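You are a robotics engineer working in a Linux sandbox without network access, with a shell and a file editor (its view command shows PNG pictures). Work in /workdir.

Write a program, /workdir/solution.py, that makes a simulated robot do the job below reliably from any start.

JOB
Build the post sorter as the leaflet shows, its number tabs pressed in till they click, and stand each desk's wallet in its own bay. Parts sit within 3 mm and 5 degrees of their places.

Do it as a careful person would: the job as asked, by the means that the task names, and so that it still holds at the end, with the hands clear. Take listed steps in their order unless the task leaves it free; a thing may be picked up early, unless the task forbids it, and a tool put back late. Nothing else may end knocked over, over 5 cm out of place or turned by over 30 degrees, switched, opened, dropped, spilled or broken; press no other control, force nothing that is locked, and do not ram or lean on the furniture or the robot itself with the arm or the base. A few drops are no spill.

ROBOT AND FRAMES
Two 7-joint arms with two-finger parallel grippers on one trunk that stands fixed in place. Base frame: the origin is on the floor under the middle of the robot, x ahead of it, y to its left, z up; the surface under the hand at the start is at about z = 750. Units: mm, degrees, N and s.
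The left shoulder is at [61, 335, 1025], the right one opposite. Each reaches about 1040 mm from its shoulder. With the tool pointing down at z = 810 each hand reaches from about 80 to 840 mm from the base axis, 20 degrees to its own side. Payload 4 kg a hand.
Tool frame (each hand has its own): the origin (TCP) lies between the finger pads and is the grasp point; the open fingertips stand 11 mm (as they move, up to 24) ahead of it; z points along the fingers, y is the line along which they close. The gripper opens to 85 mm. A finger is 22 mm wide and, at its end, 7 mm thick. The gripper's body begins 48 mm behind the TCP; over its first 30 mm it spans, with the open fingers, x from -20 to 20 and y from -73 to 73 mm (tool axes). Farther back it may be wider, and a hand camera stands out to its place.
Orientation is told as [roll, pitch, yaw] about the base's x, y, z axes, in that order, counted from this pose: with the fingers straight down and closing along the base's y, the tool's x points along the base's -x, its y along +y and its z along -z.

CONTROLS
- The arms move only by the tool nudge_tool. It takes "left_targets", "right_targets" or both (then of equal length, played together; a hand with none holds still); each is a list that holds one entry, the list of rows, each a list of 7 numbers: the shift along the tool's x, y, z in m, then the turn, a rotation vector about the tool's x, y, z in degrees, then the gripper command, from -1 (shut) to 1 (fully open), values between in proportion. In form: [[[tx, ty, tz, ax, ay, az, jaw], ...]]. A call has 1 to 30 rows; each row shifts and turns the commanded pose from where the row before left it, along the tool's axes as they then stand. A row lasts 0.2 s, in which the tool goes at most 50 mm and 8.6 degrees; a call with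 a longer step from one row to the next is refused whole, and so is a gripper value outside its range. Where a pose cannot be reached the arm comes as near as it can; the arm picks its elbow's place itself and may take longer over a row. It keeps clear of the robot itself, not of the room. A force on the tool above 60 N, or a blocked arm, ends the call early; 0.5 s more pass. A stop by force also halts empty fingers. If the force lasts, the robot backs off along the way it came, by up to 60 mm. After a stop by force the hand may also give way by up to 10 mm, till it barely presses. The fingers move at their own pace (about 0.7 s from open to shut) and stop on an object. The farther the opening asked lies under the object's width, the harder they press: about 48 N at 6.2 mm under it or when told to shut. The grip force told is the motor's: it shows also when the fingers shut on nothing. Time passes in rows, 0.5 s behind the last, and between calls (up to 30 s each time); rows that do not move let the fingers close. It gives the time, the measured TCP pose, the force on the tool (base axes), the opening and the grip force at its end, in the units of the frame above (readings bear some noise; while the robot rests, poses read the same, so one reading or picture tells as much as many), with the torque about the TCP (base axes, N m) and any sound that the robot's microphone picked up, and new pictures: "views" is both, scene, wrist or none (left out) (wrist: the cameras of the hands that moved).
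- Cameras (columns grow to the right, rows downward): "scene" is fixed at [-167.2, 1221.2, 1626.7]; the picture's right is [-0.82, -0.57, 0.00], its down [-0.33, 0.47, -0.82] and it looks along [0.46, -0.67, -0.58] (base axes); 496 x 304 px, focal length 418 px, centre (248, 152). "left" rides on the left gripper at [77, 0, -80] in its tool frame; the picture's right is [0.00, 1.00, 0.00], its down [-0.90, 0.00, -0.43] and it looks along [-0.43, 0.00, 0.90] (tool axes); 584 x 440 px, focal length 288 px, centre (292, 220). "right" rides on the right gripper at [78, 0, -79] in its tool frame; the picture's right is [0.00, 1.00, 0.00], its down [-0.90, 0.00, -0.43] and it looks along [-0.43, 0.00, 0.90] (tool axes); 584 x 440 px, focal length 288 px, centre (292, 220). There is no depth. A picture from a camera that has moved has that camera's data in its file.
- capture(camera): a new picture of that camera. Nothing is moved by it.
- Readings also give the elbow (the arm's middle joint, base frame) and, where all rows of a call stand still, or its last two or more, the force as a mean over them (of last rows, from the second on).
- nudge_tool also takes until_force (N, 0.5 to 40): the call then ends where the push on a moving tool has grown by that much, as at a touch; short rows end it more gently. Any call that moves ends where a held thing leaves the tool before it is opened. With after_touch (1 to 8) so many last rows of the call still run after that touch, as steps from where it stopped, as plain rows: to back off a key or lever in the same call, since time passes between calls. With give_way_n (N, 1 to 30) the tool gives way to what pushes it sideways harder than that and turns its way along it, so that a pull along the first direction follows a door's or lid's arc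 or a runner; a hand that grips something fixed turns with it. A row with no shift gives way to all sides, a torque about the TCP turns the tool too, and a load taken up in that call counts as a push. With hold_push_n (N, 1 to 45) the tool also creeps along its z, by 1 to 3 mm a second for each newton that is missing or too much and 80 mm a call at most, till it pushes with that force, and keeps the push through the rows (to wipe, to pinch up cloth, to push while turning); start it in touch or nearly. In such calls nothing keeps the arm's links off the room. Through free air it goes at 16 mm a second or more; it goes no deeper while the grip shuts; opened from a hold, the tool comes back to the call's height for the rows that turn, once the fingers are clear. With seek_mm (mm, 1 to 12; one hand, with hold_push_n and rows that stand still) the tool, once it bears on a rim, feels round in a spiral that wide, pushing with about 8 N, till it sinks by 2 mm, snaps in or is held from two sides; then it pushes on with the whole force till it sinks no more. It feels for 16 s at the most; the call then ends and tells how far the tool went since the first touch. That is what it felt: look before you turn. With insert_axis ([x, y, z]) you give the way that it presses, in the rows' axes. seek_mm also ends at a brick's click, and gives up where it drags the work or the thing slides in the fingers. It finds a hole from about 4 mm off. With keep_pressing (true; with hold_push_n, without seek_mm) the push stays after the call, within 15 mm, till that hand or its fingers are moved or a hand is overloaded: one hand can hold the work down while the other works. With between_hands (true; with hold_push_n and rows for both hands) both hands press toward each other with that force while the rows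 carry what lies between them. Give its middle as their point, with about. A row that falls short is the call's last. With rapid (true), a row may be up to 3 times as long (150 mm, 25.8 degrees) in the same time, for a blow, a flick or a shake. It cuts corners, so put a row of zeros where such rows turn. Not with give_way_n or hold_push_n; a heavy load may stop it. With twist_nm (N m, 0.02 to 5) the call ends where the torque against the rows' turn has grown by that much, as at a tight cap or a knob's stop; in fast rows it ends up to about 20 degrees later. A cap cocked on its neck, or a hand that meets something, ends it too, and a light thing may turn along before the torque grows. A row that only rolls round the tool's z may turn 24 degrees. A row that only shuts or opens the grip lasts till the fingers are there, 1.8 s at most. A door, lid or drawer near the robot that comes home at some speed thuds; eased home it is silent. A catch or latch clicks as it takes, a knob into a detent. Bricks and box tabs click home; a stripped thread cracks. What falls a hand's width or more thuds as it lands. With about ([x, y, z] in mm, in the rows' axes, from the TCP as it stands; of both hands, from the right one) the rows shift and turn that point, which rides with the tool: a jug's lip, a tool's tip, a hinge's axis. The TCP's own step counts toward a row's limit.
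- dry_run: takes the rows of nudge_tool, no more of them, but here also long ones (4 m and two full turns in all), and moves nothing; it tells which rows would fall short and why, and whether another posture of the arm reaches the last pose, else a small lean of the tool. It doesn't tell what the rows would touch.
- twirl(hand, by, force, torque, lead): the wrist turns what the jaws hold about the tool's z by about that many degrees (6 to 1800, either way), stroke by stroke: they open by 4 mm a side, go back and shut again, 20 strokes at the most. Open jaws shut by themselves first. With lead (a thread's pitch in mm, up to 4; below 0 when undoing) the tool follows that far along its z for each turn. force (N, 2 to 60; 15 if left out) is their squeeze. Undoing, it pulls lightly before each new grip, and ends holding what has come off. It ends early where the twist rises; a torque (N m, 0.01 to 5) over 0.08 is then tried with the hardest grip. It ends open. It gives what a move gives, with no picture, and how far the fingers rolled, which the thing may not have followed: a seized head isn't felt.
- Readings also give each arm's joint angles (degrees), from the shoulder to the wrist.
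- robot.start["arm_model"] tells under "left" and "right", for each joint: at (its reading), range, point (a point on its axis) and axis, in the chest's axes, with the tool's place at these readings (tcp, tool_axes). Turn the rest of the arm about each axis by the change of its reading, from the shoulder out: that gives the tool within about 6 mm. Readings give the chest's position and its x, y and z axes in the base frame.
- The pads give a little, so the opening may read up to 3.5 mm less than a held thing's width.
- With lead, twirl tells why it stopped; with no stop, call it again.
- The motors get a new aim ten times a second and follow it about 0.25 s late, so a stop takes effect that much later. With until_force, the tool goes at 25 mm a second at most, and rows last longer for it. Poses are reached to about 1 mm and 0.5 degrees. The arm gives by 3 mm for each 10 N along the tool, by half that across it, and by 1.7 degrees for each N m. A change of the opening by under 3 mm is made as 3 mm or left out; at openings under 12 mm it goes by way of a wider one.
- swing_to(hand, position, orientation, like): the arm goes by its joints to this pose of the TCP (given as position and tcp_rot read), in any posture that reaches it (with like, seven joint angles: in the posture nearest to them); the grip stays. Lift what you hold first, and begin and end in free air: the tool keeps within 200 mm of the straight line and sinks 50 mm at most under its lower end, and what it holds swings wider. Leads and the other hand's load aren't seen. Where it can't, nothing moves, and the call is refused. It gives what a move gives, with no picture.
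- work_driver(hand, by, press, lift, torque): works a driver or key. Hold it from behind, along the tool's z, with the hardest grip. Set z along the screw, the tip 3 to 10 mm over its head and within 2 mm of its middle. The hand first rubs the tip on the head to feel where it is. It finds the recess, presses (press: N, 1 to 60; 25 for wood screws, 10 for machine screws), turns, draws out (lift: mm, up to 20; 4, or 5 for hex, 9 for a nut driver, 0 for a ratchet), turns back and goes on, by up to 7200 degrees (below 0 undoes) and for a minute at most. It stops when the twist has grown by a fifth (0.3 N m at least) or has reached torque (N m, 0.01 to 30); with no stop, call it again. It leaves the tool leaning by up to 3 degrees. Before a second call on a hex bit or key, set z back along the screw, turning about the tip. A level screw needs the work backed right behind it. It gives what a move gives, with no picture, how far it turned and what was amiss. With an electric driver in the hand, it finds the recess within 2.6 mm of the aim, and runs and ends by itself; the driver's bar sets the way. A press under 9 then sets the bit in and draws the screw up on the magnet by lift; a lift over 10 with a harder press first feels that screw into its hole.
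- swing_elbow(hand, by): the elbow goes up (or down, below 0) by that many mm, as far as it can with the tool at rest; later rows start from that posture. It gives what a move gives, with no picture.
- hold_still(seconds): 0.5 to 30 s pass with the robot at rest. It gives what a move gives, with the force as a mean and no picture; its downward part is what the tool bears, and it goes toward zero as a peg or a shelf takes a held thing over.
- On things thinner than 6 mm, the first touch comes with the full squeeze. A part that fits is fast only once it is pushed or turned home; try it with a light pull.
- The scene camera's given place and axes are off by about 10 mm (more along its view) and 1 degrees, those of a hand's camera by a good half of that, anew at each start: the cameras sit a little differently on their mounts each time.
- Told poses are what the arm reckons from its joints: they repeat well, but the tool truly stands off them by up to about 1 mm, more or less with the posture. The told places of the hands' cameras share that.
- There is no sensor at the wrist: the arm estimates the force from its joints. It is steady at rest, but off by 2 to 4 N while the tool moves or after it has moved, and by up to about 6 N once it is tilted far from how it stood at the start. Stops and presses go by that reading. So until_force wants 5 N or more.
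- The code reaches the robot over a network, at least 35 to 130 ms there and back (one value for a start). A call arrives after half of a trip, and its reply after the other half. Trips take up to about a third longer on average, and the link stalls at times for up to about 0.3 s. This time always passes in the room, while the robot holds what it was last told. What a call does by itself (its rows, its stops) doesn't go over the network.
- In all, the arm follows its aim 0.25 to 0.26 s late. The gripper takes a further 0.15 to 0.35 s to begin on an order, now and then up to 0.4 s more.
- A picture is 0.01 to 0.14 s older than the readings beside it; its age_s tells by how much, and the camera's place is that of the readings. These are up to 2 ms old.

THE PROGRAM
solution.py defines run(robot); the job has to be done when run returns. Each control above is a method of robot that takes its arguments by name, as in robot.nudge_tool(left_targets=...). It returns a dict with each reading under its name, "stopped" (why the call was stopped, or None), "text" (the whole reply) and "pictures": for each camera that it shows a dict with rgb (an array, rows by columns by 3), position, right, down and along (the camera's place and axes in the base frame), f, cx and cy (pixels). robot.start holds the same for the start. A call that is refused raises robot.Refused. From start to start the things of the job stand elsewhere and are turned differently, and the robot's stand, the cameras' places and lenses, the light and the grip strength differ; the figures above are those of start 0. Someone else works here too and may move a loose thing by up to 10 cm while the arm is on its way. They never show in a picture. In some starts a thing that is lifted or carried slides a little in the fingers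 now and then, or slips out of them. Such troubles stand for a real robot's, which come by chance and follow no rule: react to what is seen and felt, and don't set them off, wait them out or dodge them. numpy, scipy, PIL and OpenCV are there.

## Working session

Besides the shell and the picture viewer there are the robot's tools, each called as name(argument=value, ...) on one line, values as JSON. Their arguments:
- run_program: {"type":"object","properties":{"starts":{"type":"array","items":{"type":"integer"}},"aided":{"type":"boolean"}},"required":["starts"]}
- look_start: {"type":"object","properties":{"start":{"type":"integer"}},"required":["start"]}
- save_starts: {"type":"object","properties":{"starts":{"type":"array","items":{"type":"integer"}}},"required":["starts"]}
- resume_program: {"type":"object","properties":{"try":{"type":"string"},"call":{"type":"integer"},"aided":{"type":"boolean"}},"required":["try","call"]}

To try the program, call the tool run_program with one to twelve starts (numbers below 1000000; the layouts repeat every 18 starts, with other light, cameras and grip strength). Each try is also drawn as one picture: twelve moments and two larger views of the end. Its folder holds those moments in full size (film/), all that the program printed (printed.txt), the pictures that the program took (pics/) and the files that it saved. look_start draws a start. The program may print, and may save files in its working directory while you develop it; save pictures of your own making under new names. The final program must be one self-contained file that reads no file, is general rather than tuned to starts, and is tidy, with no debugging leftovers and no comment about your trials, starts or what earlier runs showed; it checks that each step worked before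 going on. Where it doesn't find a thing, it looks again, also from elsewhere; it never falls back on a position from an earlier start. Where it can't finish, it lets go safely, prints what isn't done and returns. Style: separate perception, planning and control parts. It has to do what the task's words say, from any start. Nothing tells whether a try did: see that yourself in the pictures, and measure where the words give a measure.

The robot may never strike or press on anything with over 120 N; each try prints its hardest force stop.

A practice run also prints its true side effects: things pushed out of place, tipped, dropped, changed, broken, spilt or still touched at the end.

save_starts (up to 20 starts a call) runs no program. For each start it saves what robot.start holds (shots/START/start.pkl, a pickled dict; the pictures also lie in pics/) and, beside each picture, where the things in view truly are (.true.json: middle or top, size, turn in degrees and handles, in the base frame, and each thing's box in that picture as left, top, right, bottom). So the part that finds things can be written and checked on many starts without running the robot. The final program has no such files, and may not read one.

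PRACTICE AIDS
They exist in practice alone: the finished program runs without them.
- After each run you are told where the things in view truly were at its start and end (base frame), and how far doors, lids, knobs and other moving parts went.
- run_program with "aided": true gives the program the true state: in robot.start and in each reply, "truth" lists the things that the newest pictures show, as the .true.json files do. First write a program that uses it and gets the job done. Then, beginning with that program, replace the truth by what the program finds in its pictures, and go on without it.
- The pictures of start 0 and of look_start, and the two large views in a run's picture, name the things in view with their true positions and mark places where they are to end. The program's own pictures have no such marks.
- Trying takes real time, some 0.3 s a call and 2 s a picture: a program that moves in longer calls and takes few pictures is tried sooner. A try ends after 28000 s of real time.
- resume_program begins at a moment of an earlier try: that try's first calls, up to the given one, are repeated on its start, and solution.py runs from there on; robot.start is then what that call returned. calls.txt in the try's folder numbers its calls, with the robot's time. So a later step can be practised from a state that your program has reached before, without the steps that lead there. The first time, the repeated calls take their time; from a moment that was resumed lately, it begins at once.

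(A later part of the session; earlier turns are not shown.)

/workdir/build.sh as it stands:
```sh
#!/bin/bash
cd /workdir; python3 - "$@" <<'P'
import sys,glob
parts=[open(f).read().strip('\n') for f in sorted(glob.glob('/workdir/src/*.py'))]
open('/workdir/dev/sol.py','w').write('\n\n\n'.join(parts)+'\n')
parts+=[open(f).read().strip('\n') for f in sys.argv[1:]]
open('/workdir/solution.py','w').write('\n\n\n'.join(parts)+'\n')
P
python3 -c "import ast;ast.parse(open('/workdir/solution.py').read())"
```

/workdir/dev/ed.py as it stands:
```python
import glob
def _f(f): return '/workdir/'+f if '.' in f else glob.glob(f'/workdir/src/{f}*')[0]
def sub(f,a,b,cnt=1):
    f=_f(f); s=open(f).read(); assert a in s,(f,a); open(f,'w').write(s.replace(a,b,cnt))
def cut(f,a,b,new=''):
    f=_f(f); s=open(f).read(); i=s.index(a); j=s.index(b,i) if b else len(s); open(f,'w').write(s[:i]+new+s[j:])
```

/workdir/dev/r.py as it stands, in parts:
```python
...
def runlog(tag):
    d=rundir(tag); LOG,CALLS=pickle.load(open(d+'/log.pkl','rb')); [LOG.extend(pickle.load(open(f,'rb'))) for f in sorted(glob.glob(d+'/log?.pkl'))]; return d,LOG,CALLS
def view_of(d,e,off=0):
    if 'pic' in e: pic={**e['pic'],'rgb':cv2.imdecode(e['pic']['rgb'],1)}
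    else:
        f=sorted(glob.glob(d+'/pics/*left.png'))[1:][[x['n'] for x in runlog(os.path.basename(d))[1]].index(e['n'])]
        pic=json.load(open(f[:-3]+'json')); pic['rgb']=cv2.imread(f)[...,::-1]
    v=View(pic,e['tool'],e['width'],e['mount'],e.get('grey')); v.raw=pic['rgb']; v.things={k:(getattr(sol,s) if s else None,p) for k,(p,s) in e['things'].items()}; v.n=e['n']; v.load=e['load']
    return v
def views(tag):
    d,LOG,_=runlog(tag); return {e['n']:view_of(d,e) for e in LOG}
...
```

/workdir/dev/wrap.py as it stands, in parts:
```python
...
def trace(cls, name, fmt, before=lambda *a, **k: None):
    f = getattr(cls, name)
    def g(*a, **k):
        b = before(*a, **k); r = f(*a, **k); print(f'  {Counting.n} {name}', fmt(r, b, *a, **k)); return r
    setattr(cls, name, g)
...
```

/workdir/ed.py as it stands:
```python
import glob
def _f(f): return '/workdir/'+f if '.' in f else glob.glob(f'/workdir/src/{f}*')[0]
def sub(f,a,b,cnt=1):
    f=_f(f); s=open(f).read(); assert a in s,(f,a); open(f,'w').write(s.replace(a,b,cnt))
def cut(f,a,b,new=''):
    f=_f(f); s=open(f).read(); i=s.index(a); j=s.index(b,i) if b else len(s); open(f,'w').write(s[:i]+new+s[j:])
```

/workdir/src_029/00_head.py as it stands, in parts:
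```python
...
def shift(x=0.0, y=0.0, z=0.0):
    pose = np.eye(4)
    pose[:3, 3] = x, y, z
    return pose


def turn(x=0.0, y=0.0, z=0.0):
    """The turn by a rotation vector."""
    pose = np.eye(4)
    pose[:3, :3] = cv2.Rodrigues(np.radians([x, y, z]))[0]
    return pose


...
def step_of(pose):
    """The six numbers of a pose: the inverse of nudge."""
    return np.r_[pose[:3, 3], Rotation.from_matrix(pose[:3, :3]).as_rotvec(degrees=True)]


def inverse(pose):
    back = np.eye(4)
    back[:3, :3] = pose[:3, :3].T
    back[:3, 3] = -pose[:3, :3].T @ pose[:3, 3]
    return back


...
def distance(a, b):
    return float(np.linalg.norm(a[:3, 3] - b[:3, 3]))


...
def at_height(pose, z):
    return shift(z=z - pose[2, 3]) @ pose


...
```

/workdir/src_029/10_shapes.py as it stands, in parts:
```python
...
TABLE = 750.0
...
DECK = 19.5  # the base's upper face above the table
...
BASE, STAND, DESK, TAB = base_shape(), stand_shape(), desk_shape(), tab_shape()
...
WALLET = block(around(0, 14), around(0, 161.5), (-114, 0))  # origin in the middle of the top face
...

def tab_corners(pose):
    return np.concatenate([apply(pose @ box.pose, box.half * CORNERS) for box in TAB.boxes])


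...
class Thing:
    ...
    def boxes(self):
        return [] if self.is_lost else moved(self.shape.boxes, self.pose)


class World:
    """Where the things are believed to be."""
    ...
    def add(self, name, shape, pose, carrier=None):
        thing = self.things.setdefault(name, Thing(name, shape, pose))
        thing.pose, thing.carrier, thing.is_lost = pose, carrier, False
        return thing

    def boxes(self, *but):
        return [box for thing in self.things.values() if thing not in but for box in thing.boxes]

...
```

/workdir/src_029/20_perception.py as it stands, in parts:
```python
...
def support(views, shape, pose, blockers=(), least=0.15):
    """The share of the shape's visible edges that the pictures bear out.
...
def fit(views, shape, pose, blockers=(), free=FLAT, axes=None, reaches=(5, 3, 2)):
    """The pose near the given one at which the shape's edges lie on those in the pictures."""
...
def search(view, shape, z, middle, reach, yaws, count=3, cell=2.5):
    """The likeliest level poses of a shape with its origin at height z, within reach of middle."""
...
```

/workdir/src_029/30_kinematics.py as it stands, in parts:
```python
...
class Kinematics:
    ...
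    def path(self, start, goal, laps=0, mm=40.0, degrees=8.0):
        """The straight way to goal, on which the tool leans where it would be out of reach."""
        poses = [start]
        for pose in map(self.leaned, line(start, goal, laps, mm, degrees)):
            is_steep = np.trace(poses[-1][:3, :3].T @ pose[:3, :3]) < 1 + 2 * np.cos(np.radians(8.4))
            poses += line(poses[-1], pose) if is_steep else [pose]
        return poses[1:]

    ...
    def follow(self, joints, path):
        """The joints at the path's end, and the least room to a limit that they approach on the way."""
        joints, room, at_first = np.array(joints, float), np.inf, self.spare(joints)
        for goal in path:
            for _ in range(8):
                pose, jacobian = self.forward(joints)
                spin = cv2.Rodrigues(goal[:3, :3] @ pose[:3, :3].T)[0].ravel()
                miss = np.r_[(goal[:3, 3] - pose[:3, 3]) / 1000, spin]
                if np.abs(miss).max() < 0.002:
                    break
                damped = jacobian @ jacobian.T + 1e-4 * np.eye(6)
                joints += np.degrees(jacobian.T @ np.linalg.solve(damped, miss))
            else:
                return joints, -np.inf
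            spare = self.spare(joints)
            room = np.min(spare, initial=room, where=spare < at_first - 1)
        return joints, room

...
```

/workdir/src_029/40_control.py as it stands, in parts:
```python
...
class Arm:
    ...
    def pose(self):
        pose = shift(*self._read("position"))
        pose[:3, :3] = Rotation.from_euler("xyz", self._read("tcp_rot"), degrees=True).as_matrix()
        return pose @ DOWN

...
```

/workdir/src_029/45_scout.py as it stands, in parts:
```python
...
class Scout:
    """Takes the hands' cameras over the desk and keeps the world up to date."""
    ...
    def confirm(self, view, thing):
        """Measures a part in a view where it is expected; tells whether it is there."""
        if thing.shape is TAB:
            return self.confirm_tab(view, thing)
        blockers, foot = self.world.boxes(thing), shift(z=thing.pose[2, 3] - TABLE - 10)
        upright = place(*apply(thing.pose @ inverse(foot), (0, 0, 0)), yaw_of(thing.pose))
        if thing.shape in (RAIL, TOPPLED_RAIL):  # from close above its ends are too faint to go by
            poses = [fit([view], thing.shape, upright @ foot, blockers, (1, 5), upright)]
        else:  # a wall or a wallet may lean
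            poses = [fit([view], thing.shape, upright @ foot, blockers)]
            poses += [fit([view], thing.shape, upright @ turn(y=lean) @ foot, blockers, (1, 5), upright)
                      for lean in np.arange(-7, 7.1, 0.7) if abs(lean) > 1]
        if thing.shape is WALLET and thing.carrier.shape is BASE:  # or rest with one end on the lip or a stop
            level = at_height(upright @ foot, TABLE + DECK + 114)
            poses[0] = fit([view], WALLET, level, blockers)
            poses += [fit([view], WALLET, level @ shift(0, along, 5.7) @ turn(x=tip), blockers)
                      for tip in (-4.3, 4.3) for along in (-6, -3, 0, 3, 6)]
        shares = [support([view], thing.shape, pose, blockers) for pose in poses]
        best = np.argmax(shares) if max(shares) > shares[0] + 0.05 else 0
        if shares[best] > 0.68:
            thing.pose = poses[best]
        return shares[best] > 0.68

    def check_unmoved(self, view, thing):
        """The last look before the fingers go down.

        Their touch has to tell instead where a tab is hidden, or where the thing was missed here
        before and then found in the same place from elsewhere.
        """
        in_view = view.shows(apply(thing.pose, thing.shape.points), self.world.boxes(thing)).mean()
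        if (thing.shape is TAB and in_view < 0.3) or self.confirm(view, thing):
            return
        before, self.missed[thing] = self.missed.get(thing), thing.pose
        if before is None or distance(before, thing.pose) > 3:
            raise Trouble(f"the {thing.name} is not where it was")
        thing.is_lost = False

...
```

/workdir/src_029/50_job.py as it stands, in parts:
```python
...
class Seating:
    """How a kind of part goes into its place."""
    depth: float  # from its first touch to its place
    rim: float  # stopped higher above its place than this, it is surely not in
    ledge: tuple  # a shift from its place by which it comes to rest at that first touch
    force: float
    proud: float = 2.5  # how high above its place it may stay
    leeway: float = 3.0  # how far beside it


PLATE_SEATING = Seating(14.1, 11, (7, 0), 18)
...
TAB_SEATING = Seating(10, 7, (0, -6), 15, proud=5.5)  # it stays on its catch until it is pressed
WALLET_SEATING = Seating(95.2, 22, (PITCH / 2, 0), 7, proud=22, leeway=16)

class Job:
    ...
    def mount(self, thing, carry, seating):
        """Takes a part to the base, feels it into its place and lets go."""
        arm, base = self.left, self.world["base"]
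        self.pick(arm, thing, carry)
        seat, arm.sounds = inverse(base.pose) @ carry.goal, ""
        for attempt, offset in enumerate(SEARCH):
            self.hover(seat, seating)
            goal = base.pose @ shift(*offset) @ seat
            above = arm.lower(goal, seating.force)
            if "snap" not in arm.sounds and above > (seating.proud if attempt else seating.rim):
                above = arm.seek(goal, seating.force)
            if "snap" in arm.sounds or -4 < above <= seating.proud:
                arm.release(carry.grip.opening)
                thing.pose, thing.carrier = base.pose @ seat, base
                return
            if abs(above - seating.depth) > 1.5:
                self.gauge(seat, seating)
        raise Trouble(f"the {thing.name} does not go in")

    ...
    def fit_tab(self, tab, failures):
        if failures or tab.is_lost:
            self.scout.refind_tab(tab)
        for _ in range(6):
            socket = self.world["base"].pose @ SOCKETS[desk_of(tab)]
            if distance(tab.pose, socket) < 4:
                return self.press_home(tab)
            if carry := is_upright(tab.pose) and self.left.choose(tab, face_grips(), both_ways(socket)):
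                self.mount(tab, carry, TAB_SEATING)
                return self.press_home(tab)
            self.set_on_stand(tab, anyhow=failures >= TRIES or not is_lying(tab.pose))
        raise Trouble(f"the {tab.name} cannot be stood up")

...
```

View /workdir/v/a.png

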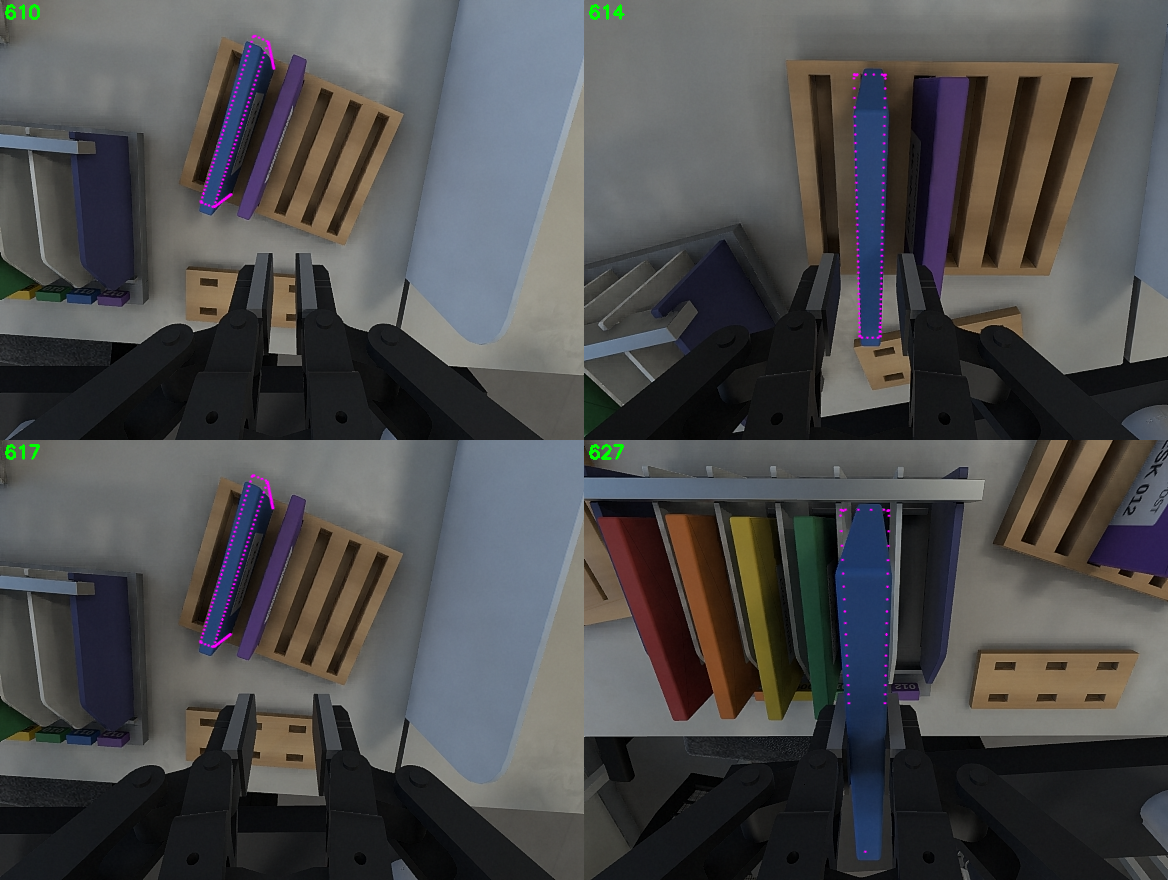

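```bash
cd /workdir && for p in "60 blue.tab" "68 yellow.tab" "58 orange.tab" "67 green.tab"; do set -- $p; echo "== $1"; f=runs/029_start$1/trace.txt; a=$(grep -n "$2" $f | head -1 | cut -d: -f1); b=$(grep -n "$2" $f | tail -1 | cut -d: -f1); sed -n "${a},${b}p" $f | grep -v confirm_sorter | cut -c1-140 | head -48; done
```

```text
== 60
  418 confirm blue tab True [0.0, 0.0, -0.2, 0.0, 1.0, 0.0] sup 0.82
  422 drag blue tab [119.8, 6.7] right
  437 study 3 views score 0.90
  437 refind_tab blue tab at [545.9, -177.4, 757.0] up [0. 1. 0.]
  439 swing right [0.6, 0.0, 0.9, 0.0, -0.3, 0.1, 0.4]
  443 confirm blue tab True [0.4, 0.0, 0.8, 0.0, 0.9, 0.0] sup 0.81
  447 drag blue tab [95.9, 5.3] right
  462 study 3 views score 0.89
  462 refind_tab blue tab at [577.0, -175.8, 757.0] up [0. 1. 0.]
  464 swing right [1.7, 0.1, 2.5, 0.0, -0.7, 0.2, 0.9]
  471 confirm blue tab True [0.1, 0.0, 0.7, -0.0, -0.3, -0.0] sup 0.79
  475 drag blue tab [59.9, 3.3] right
  479 refind_tab blue tab at [611.7, -176.6, 757.0] up [0. 1. 0.]
  481 swing right [1.4, -0.1, 2.3, 0.0, -0.9, 0.1, 0.9]
  485 confirm blue tab True [-0.1, 0.0, 0.8, -0.0, 0.2, 0.0] sup 0.83
  489 drag blue tab [24.0, 1.3] right
  494 refind_tab blue tab at [632.1, -175.4, 757.0] up [0. 1. 0.]
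  497 swing right [1.8, 0.1, 2.7, 0.0, -0.8, 0.2, 0.7]
  501 confirm blue tab True [-0.1, 0.0, -0.6, 0.0, 3.0, 0.0] sup 0.67
  504 grasp blue tab left tilt 12 w 41.5/42.3 cost 12 off [0.2, -0.0, 0.5, 0.0, -0.1, 0.0] t=938
  508 lower above 0.2 err [0.7, 0.2, -0.1, -0.1, 0.2, 0.2] F [-1.5, 1.0, 3.1] 
  516 confirm blue tab True [0.5, 0.0, 0.3, 0.0, -1.0, -0.0] sup 0.89
  518 grasp blue tab left tilt 45 w 33.9/34.0 cost 0 off [-0.3, -0.0, 0.2, -0.0, 0.3, 0.0] t=962
  523 lower above 0.6 err [-0.1, 0.4, 0.6, -0.1, 0.0, -0.1] F [-1.1, -2.4, 1.2] 
blue tab: the blue tab cannot be stood up
  528 refind_tab blue tab at [341.5, 13.1, 783.5] up [0. 0. 1.]
  532 confirm blue tab True [-0.6, 0.3, 0.0, 0.0, 0.0, -0.4] sup 0.88
  534 grasp blue tab left tilt 0 w 13.9/14.0 cost 0 off [-0.7, 0.0, 0.8, 0.0, -0.2, 0.0] t=991
  541 lower above 9.1 err [0.2, -0.2, 9.1, 0.1, -0.0, -0.1] F [-1.8, -1.2, 2.8] 
  542 seek above 2.9 err [-0.1, 0.0, 2.9, 0.1, 0.6, -0.2] F [-1.7, 0.1, 3.4]  t=2.9
  548 heard snap
  551 press 25 above 2.0 snap
  554 confirm blue tab True [-1.1, 0.6, 0.0, 0.0, 0.0, -2.1] sup 0.87
== 68
  341 confirm yellow tab True [-0.3, 0.0, 1.2, 0.0, 0.3, 0.0] sup 1.00
  345 drag yellow tab [-83.7, 6.7] right
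  349 refind_tab yellow tab at [499.4, -170.6, 757.0] up [0. 1. 0.]
  352 swing right [1.8, -0.1, 2.8, 0.1, -1.0, 0.0, 1.0]
  356 confirm yellow tab True [1.3, 0.0, -0.8, 0.0, 0.4, 0.0] sup 0.85
  359 grasp yellow tab left tilt 12 w 30.8/31.0 cost 4 off [0.7, 0.0, 0.1, -0.0, 0.2, -0.0] t=687
  364 lower above -0.2 err [-0.3, -0.2, -0.7, -0.1, -0.0, -0.2] F [0.2, -0.1, 1.0] 
  370 confirm yellow tab True [-1.1, 0.0, 0.1, 0.0, -1.0, -0.0] sup 0.70
  372 grasp yellow tab left tilt 35 w 34.0/34.0 cost 0 off [0.0, -0.0, 0.1, 0.0, 0.1, 0.0] t=710
  376 lower above -0.3 err [-0.1, -0.6, -0.2, -0.3, -0.1, 0.1] F [1.1, 1.5, -2.1] 
  382 confirm yellow tab True [-0.3, 0.3, 0.0, 0.0, 0.0, -0.3] sup 0.87
  384 grasp yellow tab left tilt 0 w 14.0/14.0 cost 0 off [0.4, 0.0, -0.4, 0.0, 0.1, 0.0] t=732
  391 lower above 10.1 err [0.4, 0.1, 10.1, 0.1, 0.1, 0.3] F [-0.2, 0.1, 1.5] 
  392 seek above 10.6 err [-0.2, 0.7, 10.6, -2.2, -1.5, -0.3] F [1.2, 0.8, 2.3]  t=9.7
  397 lower above 14.7 err [0.3, -0.5, 14.7, 0.1, -0.1, -0.0] F [-0.3, 0.7, 1.3] 
  398 seek above 9.5 err [0.2, -0.3, 9.5, -0.3, -0.2, -0.0] F [-0.4, 1.1, 1.1]  t=6.2
  403 lower above 9.2 err [-1.2, -0.6, 9.2, 0.1, -0.0, -0.1] F [1.1, -0.9, 1.1] 
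  405 seek above 9.2 err [-1.2, -0.0, 9.2, -3.0, -0.4, -0.8] F [3.4, -1.4, 6.0]  t=17.9
  413 lower above 16.6 err [0.1, -0.3, 16.6, -0.1, -0.0, -0.0] F [0.1, 1.0, 1.4] 
  414 seek above 10.0 err [3.2, 1.1, 10.0, -0.1, 1.3, -0.2] F [-0.6, 1.5, 1.4]  t=9.7
  419 lower above 16.3 err [0.1, -0.8, 16.3, -0.2, 0.3, 0.1] F [0.2, 0.1, 1.3] 
  420 seek above 9.5 err [2.2, -1.3, 9.5, 0.9, -0.9, -0.3] F [0.2, 1.6, -0.5]  t=7.2
  425 lower above 15.4 err [-1.0, 1.2, 15.4, 0.1, 0.1, 0.1] F [0.3, 1.0, 0.5] 
  426 seek above 9.4 err [-0.8, 1.8, 9.4, -0.2, -0.7, 0.9] F [-0.1, 0.3, 1.0]  t=5.3
yellow tab: the yellow tab does not go in
  431 lower above 6.4 err [-0.5, -0.4, 6.4, -0.2, 0.1, 0.2] F [0.9, 1.2, 0.6] 
  437 refind_tab yellow tab at [413.1, 15.7, 783.5] up [0. 0. 1.]
  440 confirm yellow tab True [-0.2, -0.0, 0.0, 0.0, 0.0, -0.5] sup 0.90
  442 grasp yellow tab left tilt 0 w 14.0/14.0 cost 0 off [0.3, 0.0, 0.3, 0.0, 0.0, 0.0] t=868
  449 lower above 5.6 err [-0.0, 0.1, 5.6, -0.0, 0.0, 0.2] F [0.5, 1.0, 1.1] 
  454 lower above 3.3 err [-0.0, 1.2, 3.3, -0.0, 0.0, 0.2] F [0.2, 0.4, 1.0] 
  459 lower above 2.1 err [0.4, 0.5, 2.1, -0.0, 0.0, 0.2] F [-2.9, 1.3, 12.8] 
  472 press 25 above 2.1 
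  475 heard snap
  483 press 45 above 0.9 snap
  486 confirm yellow tab True [1.0, 0.1, 0.0, 0.0, 0.0, 0.4] sup 0.95
== 58
  272 confirm orange tab True [-0.4, 0.0, -1.0, 0.0, -0.3, -0.0] sup 0.88
orange tab: the fingers did not shut on the orange tab
  291 study 3 views score 0.91
  291 refind_tab orange tab at [435.0, 32.4, 757.0] up [0. 1. 0.]
  295 swing left [0.2, 0.1, 0.6, -0.1, -0.2, 0.1, 0.2]
  298 confirm orange tab True [-0.6, 0.0, 0.7, 0.0, 0.1, 0.0] sup 0.91
  300 grasp orange tab right tilt 35 w 34.0/34.0 cost 5 off [0.2, 0.0, -0.4, 0.0, -0.1, -0.0] t=558
  307 lower above -0.3 err [0.1, -1.4, -0.1, -0.5, -0.1, -0.1] F [1.1, 0.3, 1.3] 
  313 swing right [2.1, 0.0, 3.1, -0.1, -0.9, 0.3, 1.0]
  316 confirm orange tab True [-1.2, 0.1, 0.0, 0.0, 0.0, -0.1] sup 0.93
  318 grasp orange tab left tilt 0 w 14.0/14.0 cost 0 off [-0.3, 0.0, 0.7, 0.0, -0.2, 0.0] t=602
  325 lower above 3.0 err [0.1, 0.2, 3.0, 0.2, -0.2, -0.1] F [-2.2, -1.1, 3.7] 
  331 heard snap
  335 press 25 above 1.8 snap
  338 confirm orange tab True [0.7, -0.1, 0.0, 0.0, 0.0, -0.7] sup 0.97
== 67
  356 confirm green tab True [0.5, 0.0, -0.4, 0.0, -0.5, -0.0] sup 0.92
  360 drag green tab [-35.8, 3.4] right
  375 study 3 views score 0.86
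  375 refind_tab green tab at [436.9, -262.2, 757.0] up [0. 1. 0.]
  378 swing right [0.3, 0.0, 0.7, 0.1, -0.4, 0.0, 0.4]
  385 confirm green tab True [0.6, 0.0, 1.5, -0.0, 0.4, 0.0] sup 0.80
green tab: the fingers did not shut on the green tab
  393 swing left [0.6, -0.1, 0.7, 0.1, 0.0, 0.0, 0.2]
  410 study 3 views score 0.86
  410 refind_tab green tab at [443.9, -263.5, 757.0] up [0. 1. 0.]
  413 swing right [0.3, 0.1, 0.4, -0.3, 0.0, 0.3, -0.1]
  420 confirm green tab True [1.4, 0.0, 1.0, 0.0, 0.4, 0.0] sup 0.81
  423 grasp green tab left tilt 55 w 30.8/31.0 cost 4 off [0.7, 0.0, 0.7, 0.0, 0.1, 0.0] t=795
  428 lower above -0.2 err [-0.8, -0.2, 0.1, -0.1, 0.2, -0.1] F [-1.5, 0.6, 1.4] 
  433 swing left [-0.6, -0.1, -0.6, 0.0, 0.0, -0.1, 0.0]
  437 confirm green tab True [-2.3, 0.0, 0.8, -0.0, -0.5, -0.0] sup 0.85
  440 grasp green tab left tilt 35 w 34.0/34.0 cost 0 off [-0.3, 0.0, 0.2, 0.0, 0.0, 0.0] t=832
  445 lower above -0.6 err [0.1, -1.2, -0.5, -0.5, 0.2, -0.2] F [-0.9, 3.1, 2.9] 
  453 confirm green tab True [-0.5, -1.7, 0.0, 0.0, 0.0, 0.0] sup 0.98
  456 grasp green tab left tilt 0 w 14.0/14.0 cost 0 off [0.3, 0.0, -0.3, 0.0, -0.1, 0.0] t=864
  463 lower above 2.8 err [0.4, -0.0, 2.8, -0.1, -0.1, 0.0] F [-0.2, 0.0, 3.3] 
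  469 heard snap
  472 press 25 above 0.8 snap
  475 confirm green tab True [-0.1, 0.4, 0.0, 0.0, 0.0, -0.6] sup 0.94
```

```bash
cd /workdir && sed -n 1,14p dev/t59.py; cat > dev/t70.py <<'P'
from r import *
def world_of(v):
    w=World()
    for k,(s,p) in v.things.items(): w.add(k,s,p)
    return w
for tag,ns,name in (('029_start59',(604,614,620,724),'blue wallet'),('029_start59',(700,706),'purple wallet')):
    V=views(tag)
    for n in ns:
        v=V[n]; w=world_of(v); th=w[name]; bl=w.boxes(th)
        print(n,'flat %.2f'%support([v],WALLET,fit([v],WALLET,th.pose,bl),bl))
        for tip in (-9.3,9.3):
            out=[]
            for along in (9,12,15,18,21):
                p=fit([v],WALLET,th.pose@shift(0,-np.sign(tip)*along,12.3)@turn(x=tip),bl)
                out.append('%.2f(%.1f)'%(support([v],WALLET,p,bl),(inverse(th.pose)@p)[1,3]))
            print('   ',tip,*out)
P
cd dev && python3 t70.py 2>&1 | head -30
```

```text
from r import *
def world_of(v):
    w=World()
    for k,(s,p) in v.things.items(): w.add(k,s,p)
    return w
if __name__=='__main__':
  d,LOG,_=runlog(sys.argv[1]); L={e['n']:e for e in LOG}; ims=[]
  for a in sys.argv[2:]:
    n,desk=a.split(':'); v=view_of(d,L[int(n)]); w=world_of(v); p=w[desk+' tab'].pose; paint=paint_map(v,desk)
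    P=Patch(v,paint,p[:3,3],w); q,s=rematch_tab([v],desk,p,w)
    others=[box for thing in w.things.values() if thing.shape is not TAB for box in thing.boxes]
    print(a,'score',round(s,2),'overlap',round(P.overlap(p),2),round(P.overlap(q),2),'sup',round(support([v],TAB,p,others),2),round(support([v],TAB,q,others),2),step_of(inverse(p)@q).round(1),'faint',round(v.faint,1))
    m=np.zeros(paint.shape+(3,),np.uint8); m[...,1]=paint*255; m[P.pixels[:,1].astype(int),P.pixels[:,0].astype(int),2]=255
    ims+=[np.hstack([v.raw[...,::-1],m])[::1,::1]]
604 flat 0.92
    -9.3 0.47(7.0) 0.38(10.2) 0.43(14.1) 0.42(14.0) 0.41(14.9)
    9.3 0.59(-7.6) 0.43(-11.4) 0.39(-15.3) 0.43(-16.6) 0.41(-22.2)
614 flat 0.54
    -9.3 0.78(13.6) 0.76(13.7) 0.76(13.8) 0.76(13.8) 0.76(13.8)
    9.3 0.53(-7.7) 0.36(-10.7) 0.57(-16.4) 0.50(-17.9) 0.51(-20.4)
620 flat 0.49
    -9.3 0.83(13.4) 0.83(13.4) 0.83(13.4) 0.83(13.4) 0.83(13.4)
    9.3 0.52(-8.3) 0.49(-10.7) 0.51(-16.5) 0.56(-17.9) 0.52(-20.7)
724 flat 0.77
    -9.3 0.39(10.9) 0.53(13.8) 0.45(15.6) 0.44(15.6) 0.35(19.6)
    9.3 0.42(-8.8) 0.36(-10.9) 0.35(-14.3) 0.52(-17.2) 0.44(-21.8)
700 flat 0.56
    -9.3 0.51(11.1) 0.40(14.1) 0.41(15.9) 0.39(15.7) 0.38(19.7)
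    9.3 0.38(-8.7) 0.31(-11.6) 0.35(-15.3) 0.36(-17.0) 0.36(-19.8)
706 flat 0.84
    -9.3 0.48(11.7) 0.47(11.9) 0.43(14.3) 0.34(14.0) 0.28(16.2)
    9.3 0.48(-7.2) 0.35(-11.2) 0.45(-16.4) 0.35(-18.2) 0.35(-18.1)
```

```bash
cd /workdir && cat > /tmp/e8.py <<'P'
from ed import *
cut('45','        if thing.shape is WALLET and thing.carrier.shape is BASE:','        shares = [support','''        if thing.shape is WALLET:  # or rest with one end on the base's lip or stop, or on its slot's rim
            floor, rim = (DECK, 12) if thing.carrier.shape is BASE else (4, 26)
            level = at_height(upright @ foot, TABLE + floor + 114)
            poses[0] = fit([view], WALLET, level, blockers)
            poses += [fit([view], WALLET, pose, blockers) for pose in perched(level, rim)]
''')
sub('10','''def tab_corners(pose):''','''def perched(wallet_pose, rim):
    """Poses of a wallet that has slid lengthwise from a level one, with an end up on a rim that high."""
    tip = np.degrees(np.arcsin(rim / 161.5))
    return [wallet_pose @ shift(0, end * slid, rim / 2 - 114) @ turn(x=end * tip) @ shift(z=114)
            for end in (-1, 1) for slid in range(0, 16, 3)]


def tab_corners(pose):''')
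sub('50','''    leeway: float = 3.0  # how far beside it
''','''    leeway: float = 3.0  # how far beside it
    beyond: float = 4.0  # how far the hand may get past it, if the part is still to stand when let go
''')
sub('50','proud=22, leeway=16)','proud=22, leeway=16, beyond=20)')
sub('50','-4 < above <= seating.proud','-seating.beyond < above <= seating.proud')
sub('50','            if abs(above - seating.depth) > 1.5:','            if attempt % 2 or abs(above - seating.depth) > 1.5:')
sub('50','        for _ in range(6):\n            socket','        for _ in range(8):\n            socket')
P
PYTHONPATH=/workdir:$PYTHONPATH python3 /tmp/e8.py && ./build.sh && cat > dev/t71.py <<'P'
from r import *
import re
def world_of(v):
    w=World()
    for k,(s,p) in v.things.items(): w.add(k,s,p)
    return w
cnt=0
for d in sorted(glob.glob('/workdir/runs/02[89]_*')):
    _,LOG,_=runlog(os.path.basename(d)); L={e['n']:e for e in LOG}
    for line in open(d+'/trace.txt'):
        m=re.match(r'\s+(\d+) confirm (\w+ wallet) (\w+) (\[.*\]) sup (\S+)',line)
        if not m: continue
        v=view_of(d,L[int(m[1])]); w=world_of(v); th=w[m[2]]
        th.carrier=min((w['base'],w['rack of wallets']),key=lambda c:distance(c.pose,th.pose))
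        b=th.pose; ok=Scout(w,None,None).confirm(v,th); st=step_of(inverse(b)@th.pose); cnt+=1
        old=np.array(eval(m[4]))
        if str(ok)!=m[3] or abs(st[3])>1 or abs(old[3])>1 or np.abs(st-old).max()>2: print(d[-11:],m[1],m[2],m[3],old,m[5],'->',ok,st.round(1),'%.2f'%support([v],WALLET,th.pose,w.boxes(th)),flush=True)
print(cnt)
P
cd dev && timeout 560 python3 t71.py 2>&1 | head -50
```

```text
028_start39 647 orange wallet True [ 0.4  0.2  5.7 -4.3 -0.   0.1] 0.94 -> True [ 0.3  0.3  5.7 -4.3 -0.   0. ] 0.94
028_start39 652 orange wallet True [-0.1 -0.7  5.7 -4.3 -0.   0.2] 0.89 -> True [-0.3 -0.9 -0.1  0.  -0.   0.1] 0.89
028_start49 619 yellow wallet True [ 1.4  0.8  0.   0.   0.  -0.3] 0.97 -> True [-1.2 -0.7  0.   0.   0.  -0.3] 0.99
028_start49 669 purple wallet True [ 1.5 -0.   0.   0.   0.  -0.1] 0.95 -> True [-1.3 -0.2  0.   0.   0.  -0.1] 0.95
028_start52 637 red wallet True [-0.3 -1.4  0.   0.   0.  -0.1] 0.96 -> True [ 0.2  1.5  0.   0.   0.  -0.1] 0.96
028_start52 670 yellow wallet True [-1.1  0.9  0.   0.   0.  -0. ] 1.00 -> True [ 1.1 -0.7  0.   0.   0.  -0. ] 1.00
028_start52 717 purple wallet True [-0.3 -1.7  0.   0.   0.  -0. ] 0.89 -> True [0.2 1.6 0.  0.  0.  0. ] 0.89
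028_start55 609 red wallet True [-0.4 -1.   0.   0.   0.   0. ] 0.98 -> True [-0.6  6.9  5.7  4.3  0.   0.2] 0.86
028_start56 630 green wallet True [-1.   1.6  0.   0.   0.   0.2] 0.70 -> True [ 1.1 -9.7  5.7  4.3 -0.  -0.1] 0.79
028_start56 657 blue wallet True [-1.4  0.6  0.   0.   0.   0. ] 0.95 -> True [ 0.8 -0.3  0.   0.   0.   0. ] 0.98
029_start59 569 orange wallet True [ 1.2  1.2  0.   0.   0.  -0.3] 1.00 -> True [-1.1 -1.   0.   0.   0.  -0.4] 1.00
029_start59 614 blue wallet False [0. 0. 0. 0. 0. 0.] 0.35 -> True [-0.7 12.3 11.5 -9.3  0.  -0.1] 0.87
029_start59 620 blue wallet False [0. 0. 0. 0. 0. 0.] 0.37 -> True [-0.5 12.  11.5 -9.3  0.  -0.1] 0.83
029_start59 737 blue wallet True [ 0.3 -1.9  5.7 -4.3  0.  -0.2] 0.98 -> True [-0.3  1.6  5.7  4.3 -0.  -0.2] 0.98
029_start59 742 blue wallet True [ 0.5 -1.9  5.7 -4.3  0.  -0.2] 0.88 -> True [ 0.3  0.  -0.   0.  -0.   0. ] 0.89
029_start59 745 blue wallet True [ -0.5 -12.1  -0.9   8.6  -0.   -0. ] 0.88 -> True [-0.5  0.1 -0.   0.  -0.   0. ] 0.90
029_start61 495 red wallet True [-0.1  1.3  0.   0.   0.   0.3] 0.82 -> True [ 0.4 -0.9  0.   0.   0.   0.3] 0.84
029_start61 511 orange wallet True [ 0.5  5.4  5.7 -4.3 -0.   0.2] 0.85 -> True [ 0.3  5.4  5.7 -4.3 -0.   0.2] 0.87
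029_start61 516 orange wallet True [0.7 0.  0.  0.  0.  0.1] 0.97 -> True [ 0.3 -4.9 -6.1  4.3  0.  -0.1] 0.97
029_start61 568 blue wallet True [-0.6  1.4  0.   0.   0.   0.2] 0.94 -> True [ 0.4 -1.1  0.   0.   0.   0.1] 0.94
029_start61 585 purple wallet True [-1.7 -0.2  0.   0.   0.   0.3] 0.88 -> True [1.3 0.5 0.  0.  0.  0.2] 0.88
029_start65 627 red wallet True [ 0.2  1.2  5.7 -4.3  0.  -0.2] 0.87 -> True [ 0.7 -0.4  0.   0.   0.   0. ] 0.80
029_start65 632 red wallet True [ 0.5  1.9  0.   0.   0.  -0.1] 0.91 -> True [ 2.6  3.2  0.2  0.  -0.1  1.8] 0.84
029_start67 611 red wallet True [-1.4 -0.4  0.   0.   0.   0. ] 0.94 -> True [ 0.9  1.   0.   0.   0.  -0.1] 0.94
029_start68 718 blue wallet True [-0.4 -1.2  0.   0.   0.  -0.1] 0.96 -> True [-0.   1.4  0.   0.   0.  -0.1] 0.98
302
```

```bash
cd /workdir && cat > /tmp/e9.py <<'P'
from ed import *
cut('45','            poses[0] = fit([view], WALLET, level','    def check_unmoved','''            guesses = [level @ shift(x, y) for x in (-2, 0, 2) for y in (-3, 0, 3)] + perched(level, rim)
            poses[:1] = [fit([view], WALLET, guess, blockers) for guess in guesses]
        shares = np.array([support([view], thing.shape, pose, blockers) for pose in poses])
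        best = np.argmax(shares - [0.05 * (pose[2, 2] < 0.9999) for pose in poses])  # upright is likelier
        if shares[best] > 0.68:
            thing.pose = poses[best]
        return shares[best] > 0.68

''')
P
PYTHONPATH=/workdir:$PYTHONPATH python3 /tmp/e9.py && ./build.sh && sed -i 's/ or np.abs(st-old).max()>2:/ or np.abs(np.abs(st)-np.abs(old)).max()>1.5:/' dev/t71.py && cd dev && timeout 570 python3 t71.py 2>&1 | head -50
```

```text
028_start38 569 red wallet False [0. 0. 0. 0. 0. 0.] 0.36 -> True [ 0.5 -1.2  0.   0.   0.   0. ] 0.82
028_start39 647 orange wallet True [ 0.4  0.2  5.7 -4.3 -0.   0.1] 0.94 -> True [ 0.3  0.3  5.7 -4.3 -0.   0. ] 0.94
028_start39 652 orange wallet True [-0.1 -0.7  5.7 -4.3 -0.   0.2] 0.89 -> True [-0.3 -0.9 -0.1  0.  -0.   0.1] 0.89
028_start39 734 purple wallet True [ 0.2 -0.   0.   0.   0.   0.1] 0.78 -> True [ 0.5 -3.5  0.   0.   0.   0.1] 0.81
028_start51 621 yellow wallet True [-0.4 -1.4  0.   0.   0.   0. ] 0.86 -> True [-0.1 -3.3  0.   0.   0.   0.1] 0.90
028_start51 654 blue wallet True [-0.  -0.3  0.   0.   0.   0.1] 0.80 -> True [ 0.2 -3.5  0.   0.   0.   0.1] 0.87
028_start57 700 yellow wallet True [ 0.1  0.8  0.   0.   0.  -0.2] 0.89 -> True [ 0.1 -2.6  0.   0.   0.  -0.2] 0.91
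029_start59 614 blue wallet False [0. 0. 0. 0. 0. 0.] 0.35 -> True [-0.7 12.3 11.5 -9.3  0.  -0.1] 0.87
029_start59 620 blue wallet False [0. 0. 0. 0. 0. 0.] 0.37 -> True [-0.5 12.  11.5 -9.3  0.  -0.1] 0.83
029_start59 700 purple wallet False [0. 0. 0. 0. 0. 0.] 0.38 -> True [0.2 2.7 0.  0.  0.  0.8] 0.81
029_start59 706 purple wallet True [ 0.1 -0.9  0.   0.   0.  -0. ] 0.84 -> True [ 0.1 -2.4  0.   0.   0.   0.1] 0.86
029_start59 724 blue wallet True [-0.3 -0.5  0.   0.   0.  -0.5] 0.77 -> True [-0.3  2.7  0.   0.   0.  -0.4] 0.88
029_start59 737 blue wallet True [ 0.3 -1.9  5.7 -4.3  0.  -0.2] 0.98 -> True [-0.3  1.6  5.7  4.3 -0.  -0.2] 0.98
029_start59 742 blue wallet True [ 0.5 -1.9  5.7 -4.3  0.  -0.2] 0.88 -> True [ 0.3  0.  -0.   0.  -0.   0. ] 0.89
029_start59 745 blue wallet True [ -0.5 -12.1  -0.9   8.6  -0.   -0. ] 0.88 -> True [-0.5  0.1 -0.   0.  -0.   0. ] 0.90
029_start60 733 purple wallet True [-0.1 -0.5  0.   0.   0.  -0.1] 0.91 -> True [-0.1 -2.3  0.   0.   0.  -0. ] 0.92
029_start61 495 red wallet True [-0.1  1.3  0.   0.   0.   0.3] 0.82 -> True [ 0.5 -3.3  0.   0.   0.   0.2] 0.88
029_start61 511 orange wallet True [ 0.5  5.4  5.7 -4.3 -0.   0.2] 0.85 -> True [ 0.2 -0.1  0.   0.   0.   0. ] 0.84
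029_start61 516 orange wallet True [0.7 0.  0.  0.  0.  0.1] 0.97 -> True [ 0.2 -4.9 -6.1  4.3  0.  -0.1] 0.98
029_start61 533 yellow wallet True [-0.1 -0.   0.   0.   0.  -0. ] 0.78 -> True [ 0.6 -3.3  0.   0.   0.  -0.1] 0.87
029_start62 579 blue wallet True [-1.2  0.4  0.   0.   0.  -0.1] 0.77 -> True [-1.2 -3.1  0.   0.   0.  -0.1] 0.86
029_start62 596 purple wallet True [-1.2  0.4  0.   0.   0.  -0.2] 0.74 -> True [-1.2 -2.2  0.   0.   0.  -0.1] 0.95
029_start62 610 purple wallet True [ 0.7  0.3  0.   0.   0.  -0. ] 0.81 -> True [ 0.1 -3.   0.   0.   0.  -0. ] 0.87
029_start64 614 orange wallet True [ 0.3 -0.3  0.   0.   0.   0.1] 0.88 -> True [0.1 3.  0.  0.  0.  0. ] 0.91
029_start64 646 green wallet True [-0.1 -0.6  0.   0.   0.  -0.1] 0.75 -> True [-0.1  2.6  0.   0.   0.  -0.3] 0.81
029_start65 627 red wallet True [ 0.2  1.2  5.7 -4.3  0.  -0.2] 0.87 -> True [ 0.7  1.1  0.   0.   0.  -0. ] 0.99
029_start65 632 red wallet True [ 0.5  1.9  0.   0.   0.  -0.1] 0.91 -> True [ 0.2  0.8 -5.7  4.3 -0.   0.2] 0.93
029_start66 572 yellow wallet True [-0.7 -0.2  0.   0.   0.  -0.3] 0.88 -> True [-0.5 -3.3  0.   0.   0.  -0.4] 0.90
029_start69 615 red wallet True [0.2 0.3 0.  0.  0.  0. ] 0.77 -> True [ 0.2  1.9  0.   0.   0.  -0. ] 0.90
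029_start69 648 yellow wallet True [0.4 0.  0.  0.  0.  0. ] 0.80 -> True [ 0.4 -4.4  0.   0.   0.   0. ] 0.82
029_start69 695 purple wallet True [ 0.2 -0.1  0.   0.   0.  -0. ] 0.78 -> True [ 0.2 -4.3  0.   0.   0.  -0. ] 0.79
302
```

```bash
cd /workdir && cat > /tmp/e10.py <<'P'
from ed import *
cut('45','            guesses = [level @ shift(x, y)','    def check_unmoved','''            guesses = [level @ shift(x, y) for x in (0, -2, 2) for y in (0, -3, 3)] + perched(level, rim)
            poses[:1] = [fit([view], WALLET, guess, blockers) for guess in guesses]
        shares = np.array([support([view], thing.shape, pose, blockers) for pose in poses])
        leaning = np.array([pose[2, 2] < 0.9999 for pose in poses])
        best = np.argmax(shares - 0.05 * leaning)
        if shares[0] > 0.68 and not leaning[best]:  # of upright poses the expected one is the likeliest
            best = 0
        if shares[best] > 0.68:
            thing.pose = poses[best]
        return shares[best] > 0.68

''')
P
PYTHONPATH=/workdir:$PYTHONPATH python3 /tmp/e10.py && ./build.sh && cd dev && timeout 570 python3 t71.py 2>&1 | head -50
```

```text
028_start38 569 red wallet False [0. 0. 0. 0. 0. 0.] 0.36 -> True [ 0.5 -1.2  0.   0.   0.   0. ] 0.82
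028_start39 647 orange wallet True [ 0.4  0.2  5.7 -4.3 -0.   0.1] 0.94 -> True [ 0.3  0.3  5.7 -4.3 -0.   0. ] 0.94
028_start39 652 orange wallet True [-0.1 -0.7  5.7 -4.3 -0.   0.2] 0.89 -> True [-0.3 -0.9 -0.1  0.  -0.   0.1] 0.89
029_start59 614 blue wallet False [0. 0. 0. 0. 0. 0.] 0.35 -> True [-0.7 12.3 11.5 -9.3  0.  -0.1] 0.87
029_start59 620 blue wallet False [0. 0. 0. 0. 0. 0.] 0.37 -> True [-0.5 12.  11.5 -9.3  0.  -0.1] 0.83
029_start59 700 purple wallet False [0. 0. 0. 0. 0. 0.] 0.38 -> True [0.2 2.7 0.  0.  0.  0.8] 0.81
029_start59 737 blue wallet True [ 0.3 -1.9  5.7 -4.3  0.  -0.2] 0.98 -> True [-0.3  1.6  5.7  4.3 -0.  -0.2] 0.98
029_start59 742 blue wallet True [ 0.5 -1.9  5.7 -4.3  0.  -0.2] 0.88 -> True [ 0.3  0.  -0.   0.  -0.   0. ] 0.89
029_start59 745 blue wallet True [ -0.5 -12.1  -0.9   8.6  -0.   -0. ] 0.88 -> True [-0.5  0.1 -0.   0.  -0.   0. ] 0.90
029_start61 511 orange wallet True [ 0.5  5.4  5.7 -4.3 -0.   0.2] 0.85 -> True [0.2 0.8 0.  0.  0.  0. ] 0.77
029_start61 516 orange wallet True [0.7 0.  0.  0.  0.  0.1] 0.97 -> True [ 0.3 -4.9 -6.1  4.3  0.  -0.1] 0.97
029_start65 627 red wallet True [ 0.2  1.2  5.7 -4.3  0.  -0.2] 0.87 -> True [ 0.7 -0.4  0.   0.   0.   0. ] 0.80
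029_start65 632 red wallet True [ 0.5  1.9  0.   0.   0.  -0.1] 0.91 -> True [ 0.2  0.8 -5.7  4.3 -0.   0.2] 0.93
302
```

```bash
cd /workdir; python3 - <<'P' | head -40
import glob,re,numpy as np
v=[]
for f in sorted(glob.glob('runs/02[6-9]_*/trace.txt')):
    L=open(f).read().split('\n')
    for a,b in zip(L,L[1:]):
        if re.search(r'grasp \w+ tab',a) and 'lower above' in b:
            x=float(re.search(r'above (\S+)',b)[1]); v.append(x)
            if abs(x)>3: print(f[5:16],a[:60],b[:60])
print(len(v),np.percentile(v,[0,1,5,50,95,99,100]))
P
```

```text
028_start39   483 grasp purple tab left tilt 35 w 34.1/34.0 cost 0 off [   487 lower above 4.2 err [-0.3, -0.1, 4.3, -0.2, -0.1, 0.0]
028_start48   401 grasp green tab right tilt 45 w 34.0/34.0 cost 0 off [   406 lower above 5.5 err [-0.6, 0.2, 5.5, -0.2, 0.1, 0.1] F
029_start62   320 grasp yellow tab left tilt 45 w 34.0/34.0 cost 8 off [   325 lower above 3.3 err [-0.2, -0.4, 3.3, -0.1, 0.1, 0.0] 
029_start62   367 grasp green tab left tilt 35 w 34.0/34.0 cost 8 off [-   374 lower above 3.3 err [-0.5, 0.5, 3.2, 0.2, 0.1, -0.2] F
029_start65   414 grasp green tab left tilt 45 w 34.1/34.0 cost 0 off [-   422 lower above 7.5 err [-0.1, -0.1, 7.4, 0.2, 0.3, -0.1] 
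029_start65   467 grasp blue tab left tilt 35 w 34.1/34.0 cost 0 off [0.   473 lower above 7.2 err [-0.2, -0.7, 7.3, -0.2, -0.1, 0.1]
029_start65   513 grasp purple tab left tilt 35 w 34.1/34.0 cost 0 off [   518 lower above 7.2 err [0.4, -0.5, 7.2, -0.0, -0.1, 0.1] 
029_start65   563 grasp yellow tab left tilt 35 w 34.1/34.0 cost 0 off [   567 lower above 4.4 err [0.1, -0.1, 4.4, -0.1, 0.0, -0.1] 
029_start69   481 grasp blue tab left tilt 0 w 33.8/34.0 cost 0 off [-0.   487 lower above 4.2 err [-1.0, 4.2, -0.1, -0.1, -0.1, -0.1
215 [-2.8   -1.972 -1.3   -0.1    2.08   6.962  7.5  ]
```

```bash
cd /workdir && cat runs/02[2689]_*/trace.txt | grep "slipped out" | sed 's/.*: the //; s/ slipped.*//; s/.* tab/tab/; s/.* wallet/wallet/; s/divider.*/divider/; s/.* end wall/end wall/' | sort | uniq -c; ls -d runs/02[2689]_* | wc -l; grep -l "slipped out" runs/02[2689]_*/trace.txt | wc -l
```

```text
      4 divider
      2 end wall
      4 rail
     16 tab
      5 wallet
48
16
```

```bash
cd /workdir && cat dev/t55.py | head -30; cd dev; python3 t55.py '2[2689]' 2>&1 | cut -c1-190 | head -50
```

```text
from r import *
import re
for d in sorted(glob.glob('/workdir/runs/0'+sys.argv[1]+'*')):
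    try: C=pickle.load(open(d+'/log.pkl','rb'))[1]
    except Exception: continue
    C={c[0]:c for c in C}; T=open(d+'/trace.txt').read().split('\n'); takes=sum(' take ' in l and 'tilt' in l for l in T)
    for i,l in enumerate(T):
        if 'slipped' not in l: continue
        m=next(m for x in T[:i][::-1] if (m:=re.match(r'  (\d+) (?:take|grasp) (.*) (left|right) tilt (\d+)',x))); n0=int(m[1]); h=m[3]; n=n0
        while C[n][1]=='capture' or (C[n][3][h+'_finger_force']>8 and C[n][3][h+'_width']>1.5): n+=1
        a,b=C[n0][3],C[n][3]
        print(d[-11:],m[2],'tilt',m[4],'F',a[h+'_finger_force'],'calls',n-n0,'dt',round(b['time']-a['time'],1),'moved',np.subtract(b[h+'_position'],a[h+'_position']).round(),'w',a[h+'_width'],b[h+'_width'],b[h+'_finger_force'],'left the tool' in (b['stopped'] or ''),b.get('heard',''))
022_start27 divider 3 tilt 0 F 35.2 calls 1 dt 1.5 moved [  0.   0. 126.] w 4.1 0.0 31.7 True 
022_start30 rail tilt 0 F 35.1 calls 1 dt 1.3 moved [  0.   1. 125.] w 12.2 4.2 0.1 True 
022_start30 orange tab tilt 35 F 36.8 calls 4 dt 16.2 moved [31. 59. 32.] w 33.8 24.7 0.1 True 
022_start30 purple tab tilt 0 F 33.2 calls 2 dt 4.3 moved [14. 75. 65.] w 14.1 5.3 0.0 True 
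022_start31 divider 4 tilt 0 F 39.8 calls 1 dt 1.6 moved [ -0.   0. 126.] w 4.0 0.0 35.6 True 
022_start31 rail tilt 0 F 33.1 calls 1 dt 1.2 moved [ 0.  0. 95.] w 11.9 4.0 0.1 True 
022_start31 orange tab tilt 0 F 32.0 calls 2 dt 2.9 moved [  6. 137.  64.] w 13.9 5.6 0.0 True 
022_start31 yellow tab tilt 35 F 42.4 calls 1 dt 1.1 moved [ 0.  0. 52.] w 34.0 34.0 0.5 False 
022_start31 green tab tilt 45 F 42.9 calls 2 dt 7.4 moved [ -6. -45. 139.] w 34.0 24.4 0.1 True thud
022_start33 left end wall tilt 0 F 47.7 calls 1 dt 1.6 moved [ -0.   0. 122.] w 6.0 0.0 39.4 True 
022_start33 red tab tilt 0 F 30.1 calls 2 dt 3.5 moved [  2. 108. 125.] w 13.9 6.7 0.1 True thud
022_start34 purple tab tilt 35 F 32.6 calls 1 dt 1.2 moved [ 0. -0. 52.] w 34.0 25.6 0.2 True 
022_start34 blue wallet tilt 15 F 13.6 calls 1 dt 1.4 moved [ 0.  0. 88.] w 13.6 10.0 0.1 True 
026_start36 orange tab tilt 0 F 28.2 calls 2 dt 2.6 moved [  9. 113.  64.] w 14.0 5.6 0.1 True 
026_start43 divider 2 tilt 0 F 39.6 calls 1 dt 1.6 moved [  0.   0. 132.] w 4.0 0.0 35.2 True 
026_start43 rail tilt 0 F 33.2 calls 1 dt 1.7 moved [  0.   0. 136.] w 12.0 4.0 0.0 True 
026_start43 blue wallet tilt 0 F 18.3 calls 1 dt 1.4 moved [ 0.  0. 89.] w 13.6 10.0 0.1 True 
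026_start43 blue wallet tilt 0 F 17.2 calls 1 dt 1.4 moved [-0.  0. 88.] w 13.6 9.2 0.0 True 
026_start44 green tab tilt 35 F 37.1 calls 4 dt 6.3 moved [ 42.  21. 208.] w 34.0 24.8 0.0 True thud
026_start47 green tab tilt 0 F 30.3 calls 2 dt 5.2 moved [ 24. 329.  64.] w 14.0 6.0 0.1 True 
028_start39 green tab tilt 12 F 38.7 calls 4 dt 5.0 moved [  59. -248.   33.] w 34.1 22.9 0.0 True 
028_start52 rail tilt 0 F 36.6 calls 1 dt 1.5 moved [-0. -0. 94.] w 12.0 2.8 0.0 True 
028_start52 red tab tilt 0 F 30.1 calls 2 dt 3.6 moved [ 54.  91. 185.] w 14.0 5.9 0.1 True thud
028_start55 yellow tab tilt 12 F 32.4 calls 4 dt 4.2 moved [43. 78. 52.] w 40.6 32.8 0.3 True 
028_start55 blue tab tilt 0 F 29.2 calls 2 dt 2.7 moved [ 23. 126.  66.] w 14.0 5.9 0.0 True 
028_start56 blue wallet tilt 0 F 21.2 calls 1 dt 1.3 moved [-1.  0. 90.] w 13.6 10.0 0.0 True 
029_start59 divider 2 tilt 0 F 43.5 calls 1 dt 1.5 moved [  0.   0. 121.] w 4.0 0.0 38.1 True 
029_start59 blue wallet tilt 0 F 21.3 calls 1 dt 1.9 moved [ -1.   0. 169.] w 13.6 9.9 0.1 True 
029_start65 yellow tab tilt 0 F 36.0 calls 2 dt 3.9 moved [ 27. 368.  64.] w 13.9 5.3 0.1 True 
029_start65 yellow tab tilt 45 F 46.8 calls 2 dt 7.5 moved [  24. -318.   54.] w 34.1 26.4 0.0 True 
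029_start69 left end wall tilt 0 F 39.0 calls 1 dt 1.6 moved [ -1.   0. 122.] w 6.1 0.0 31.7 True 
```

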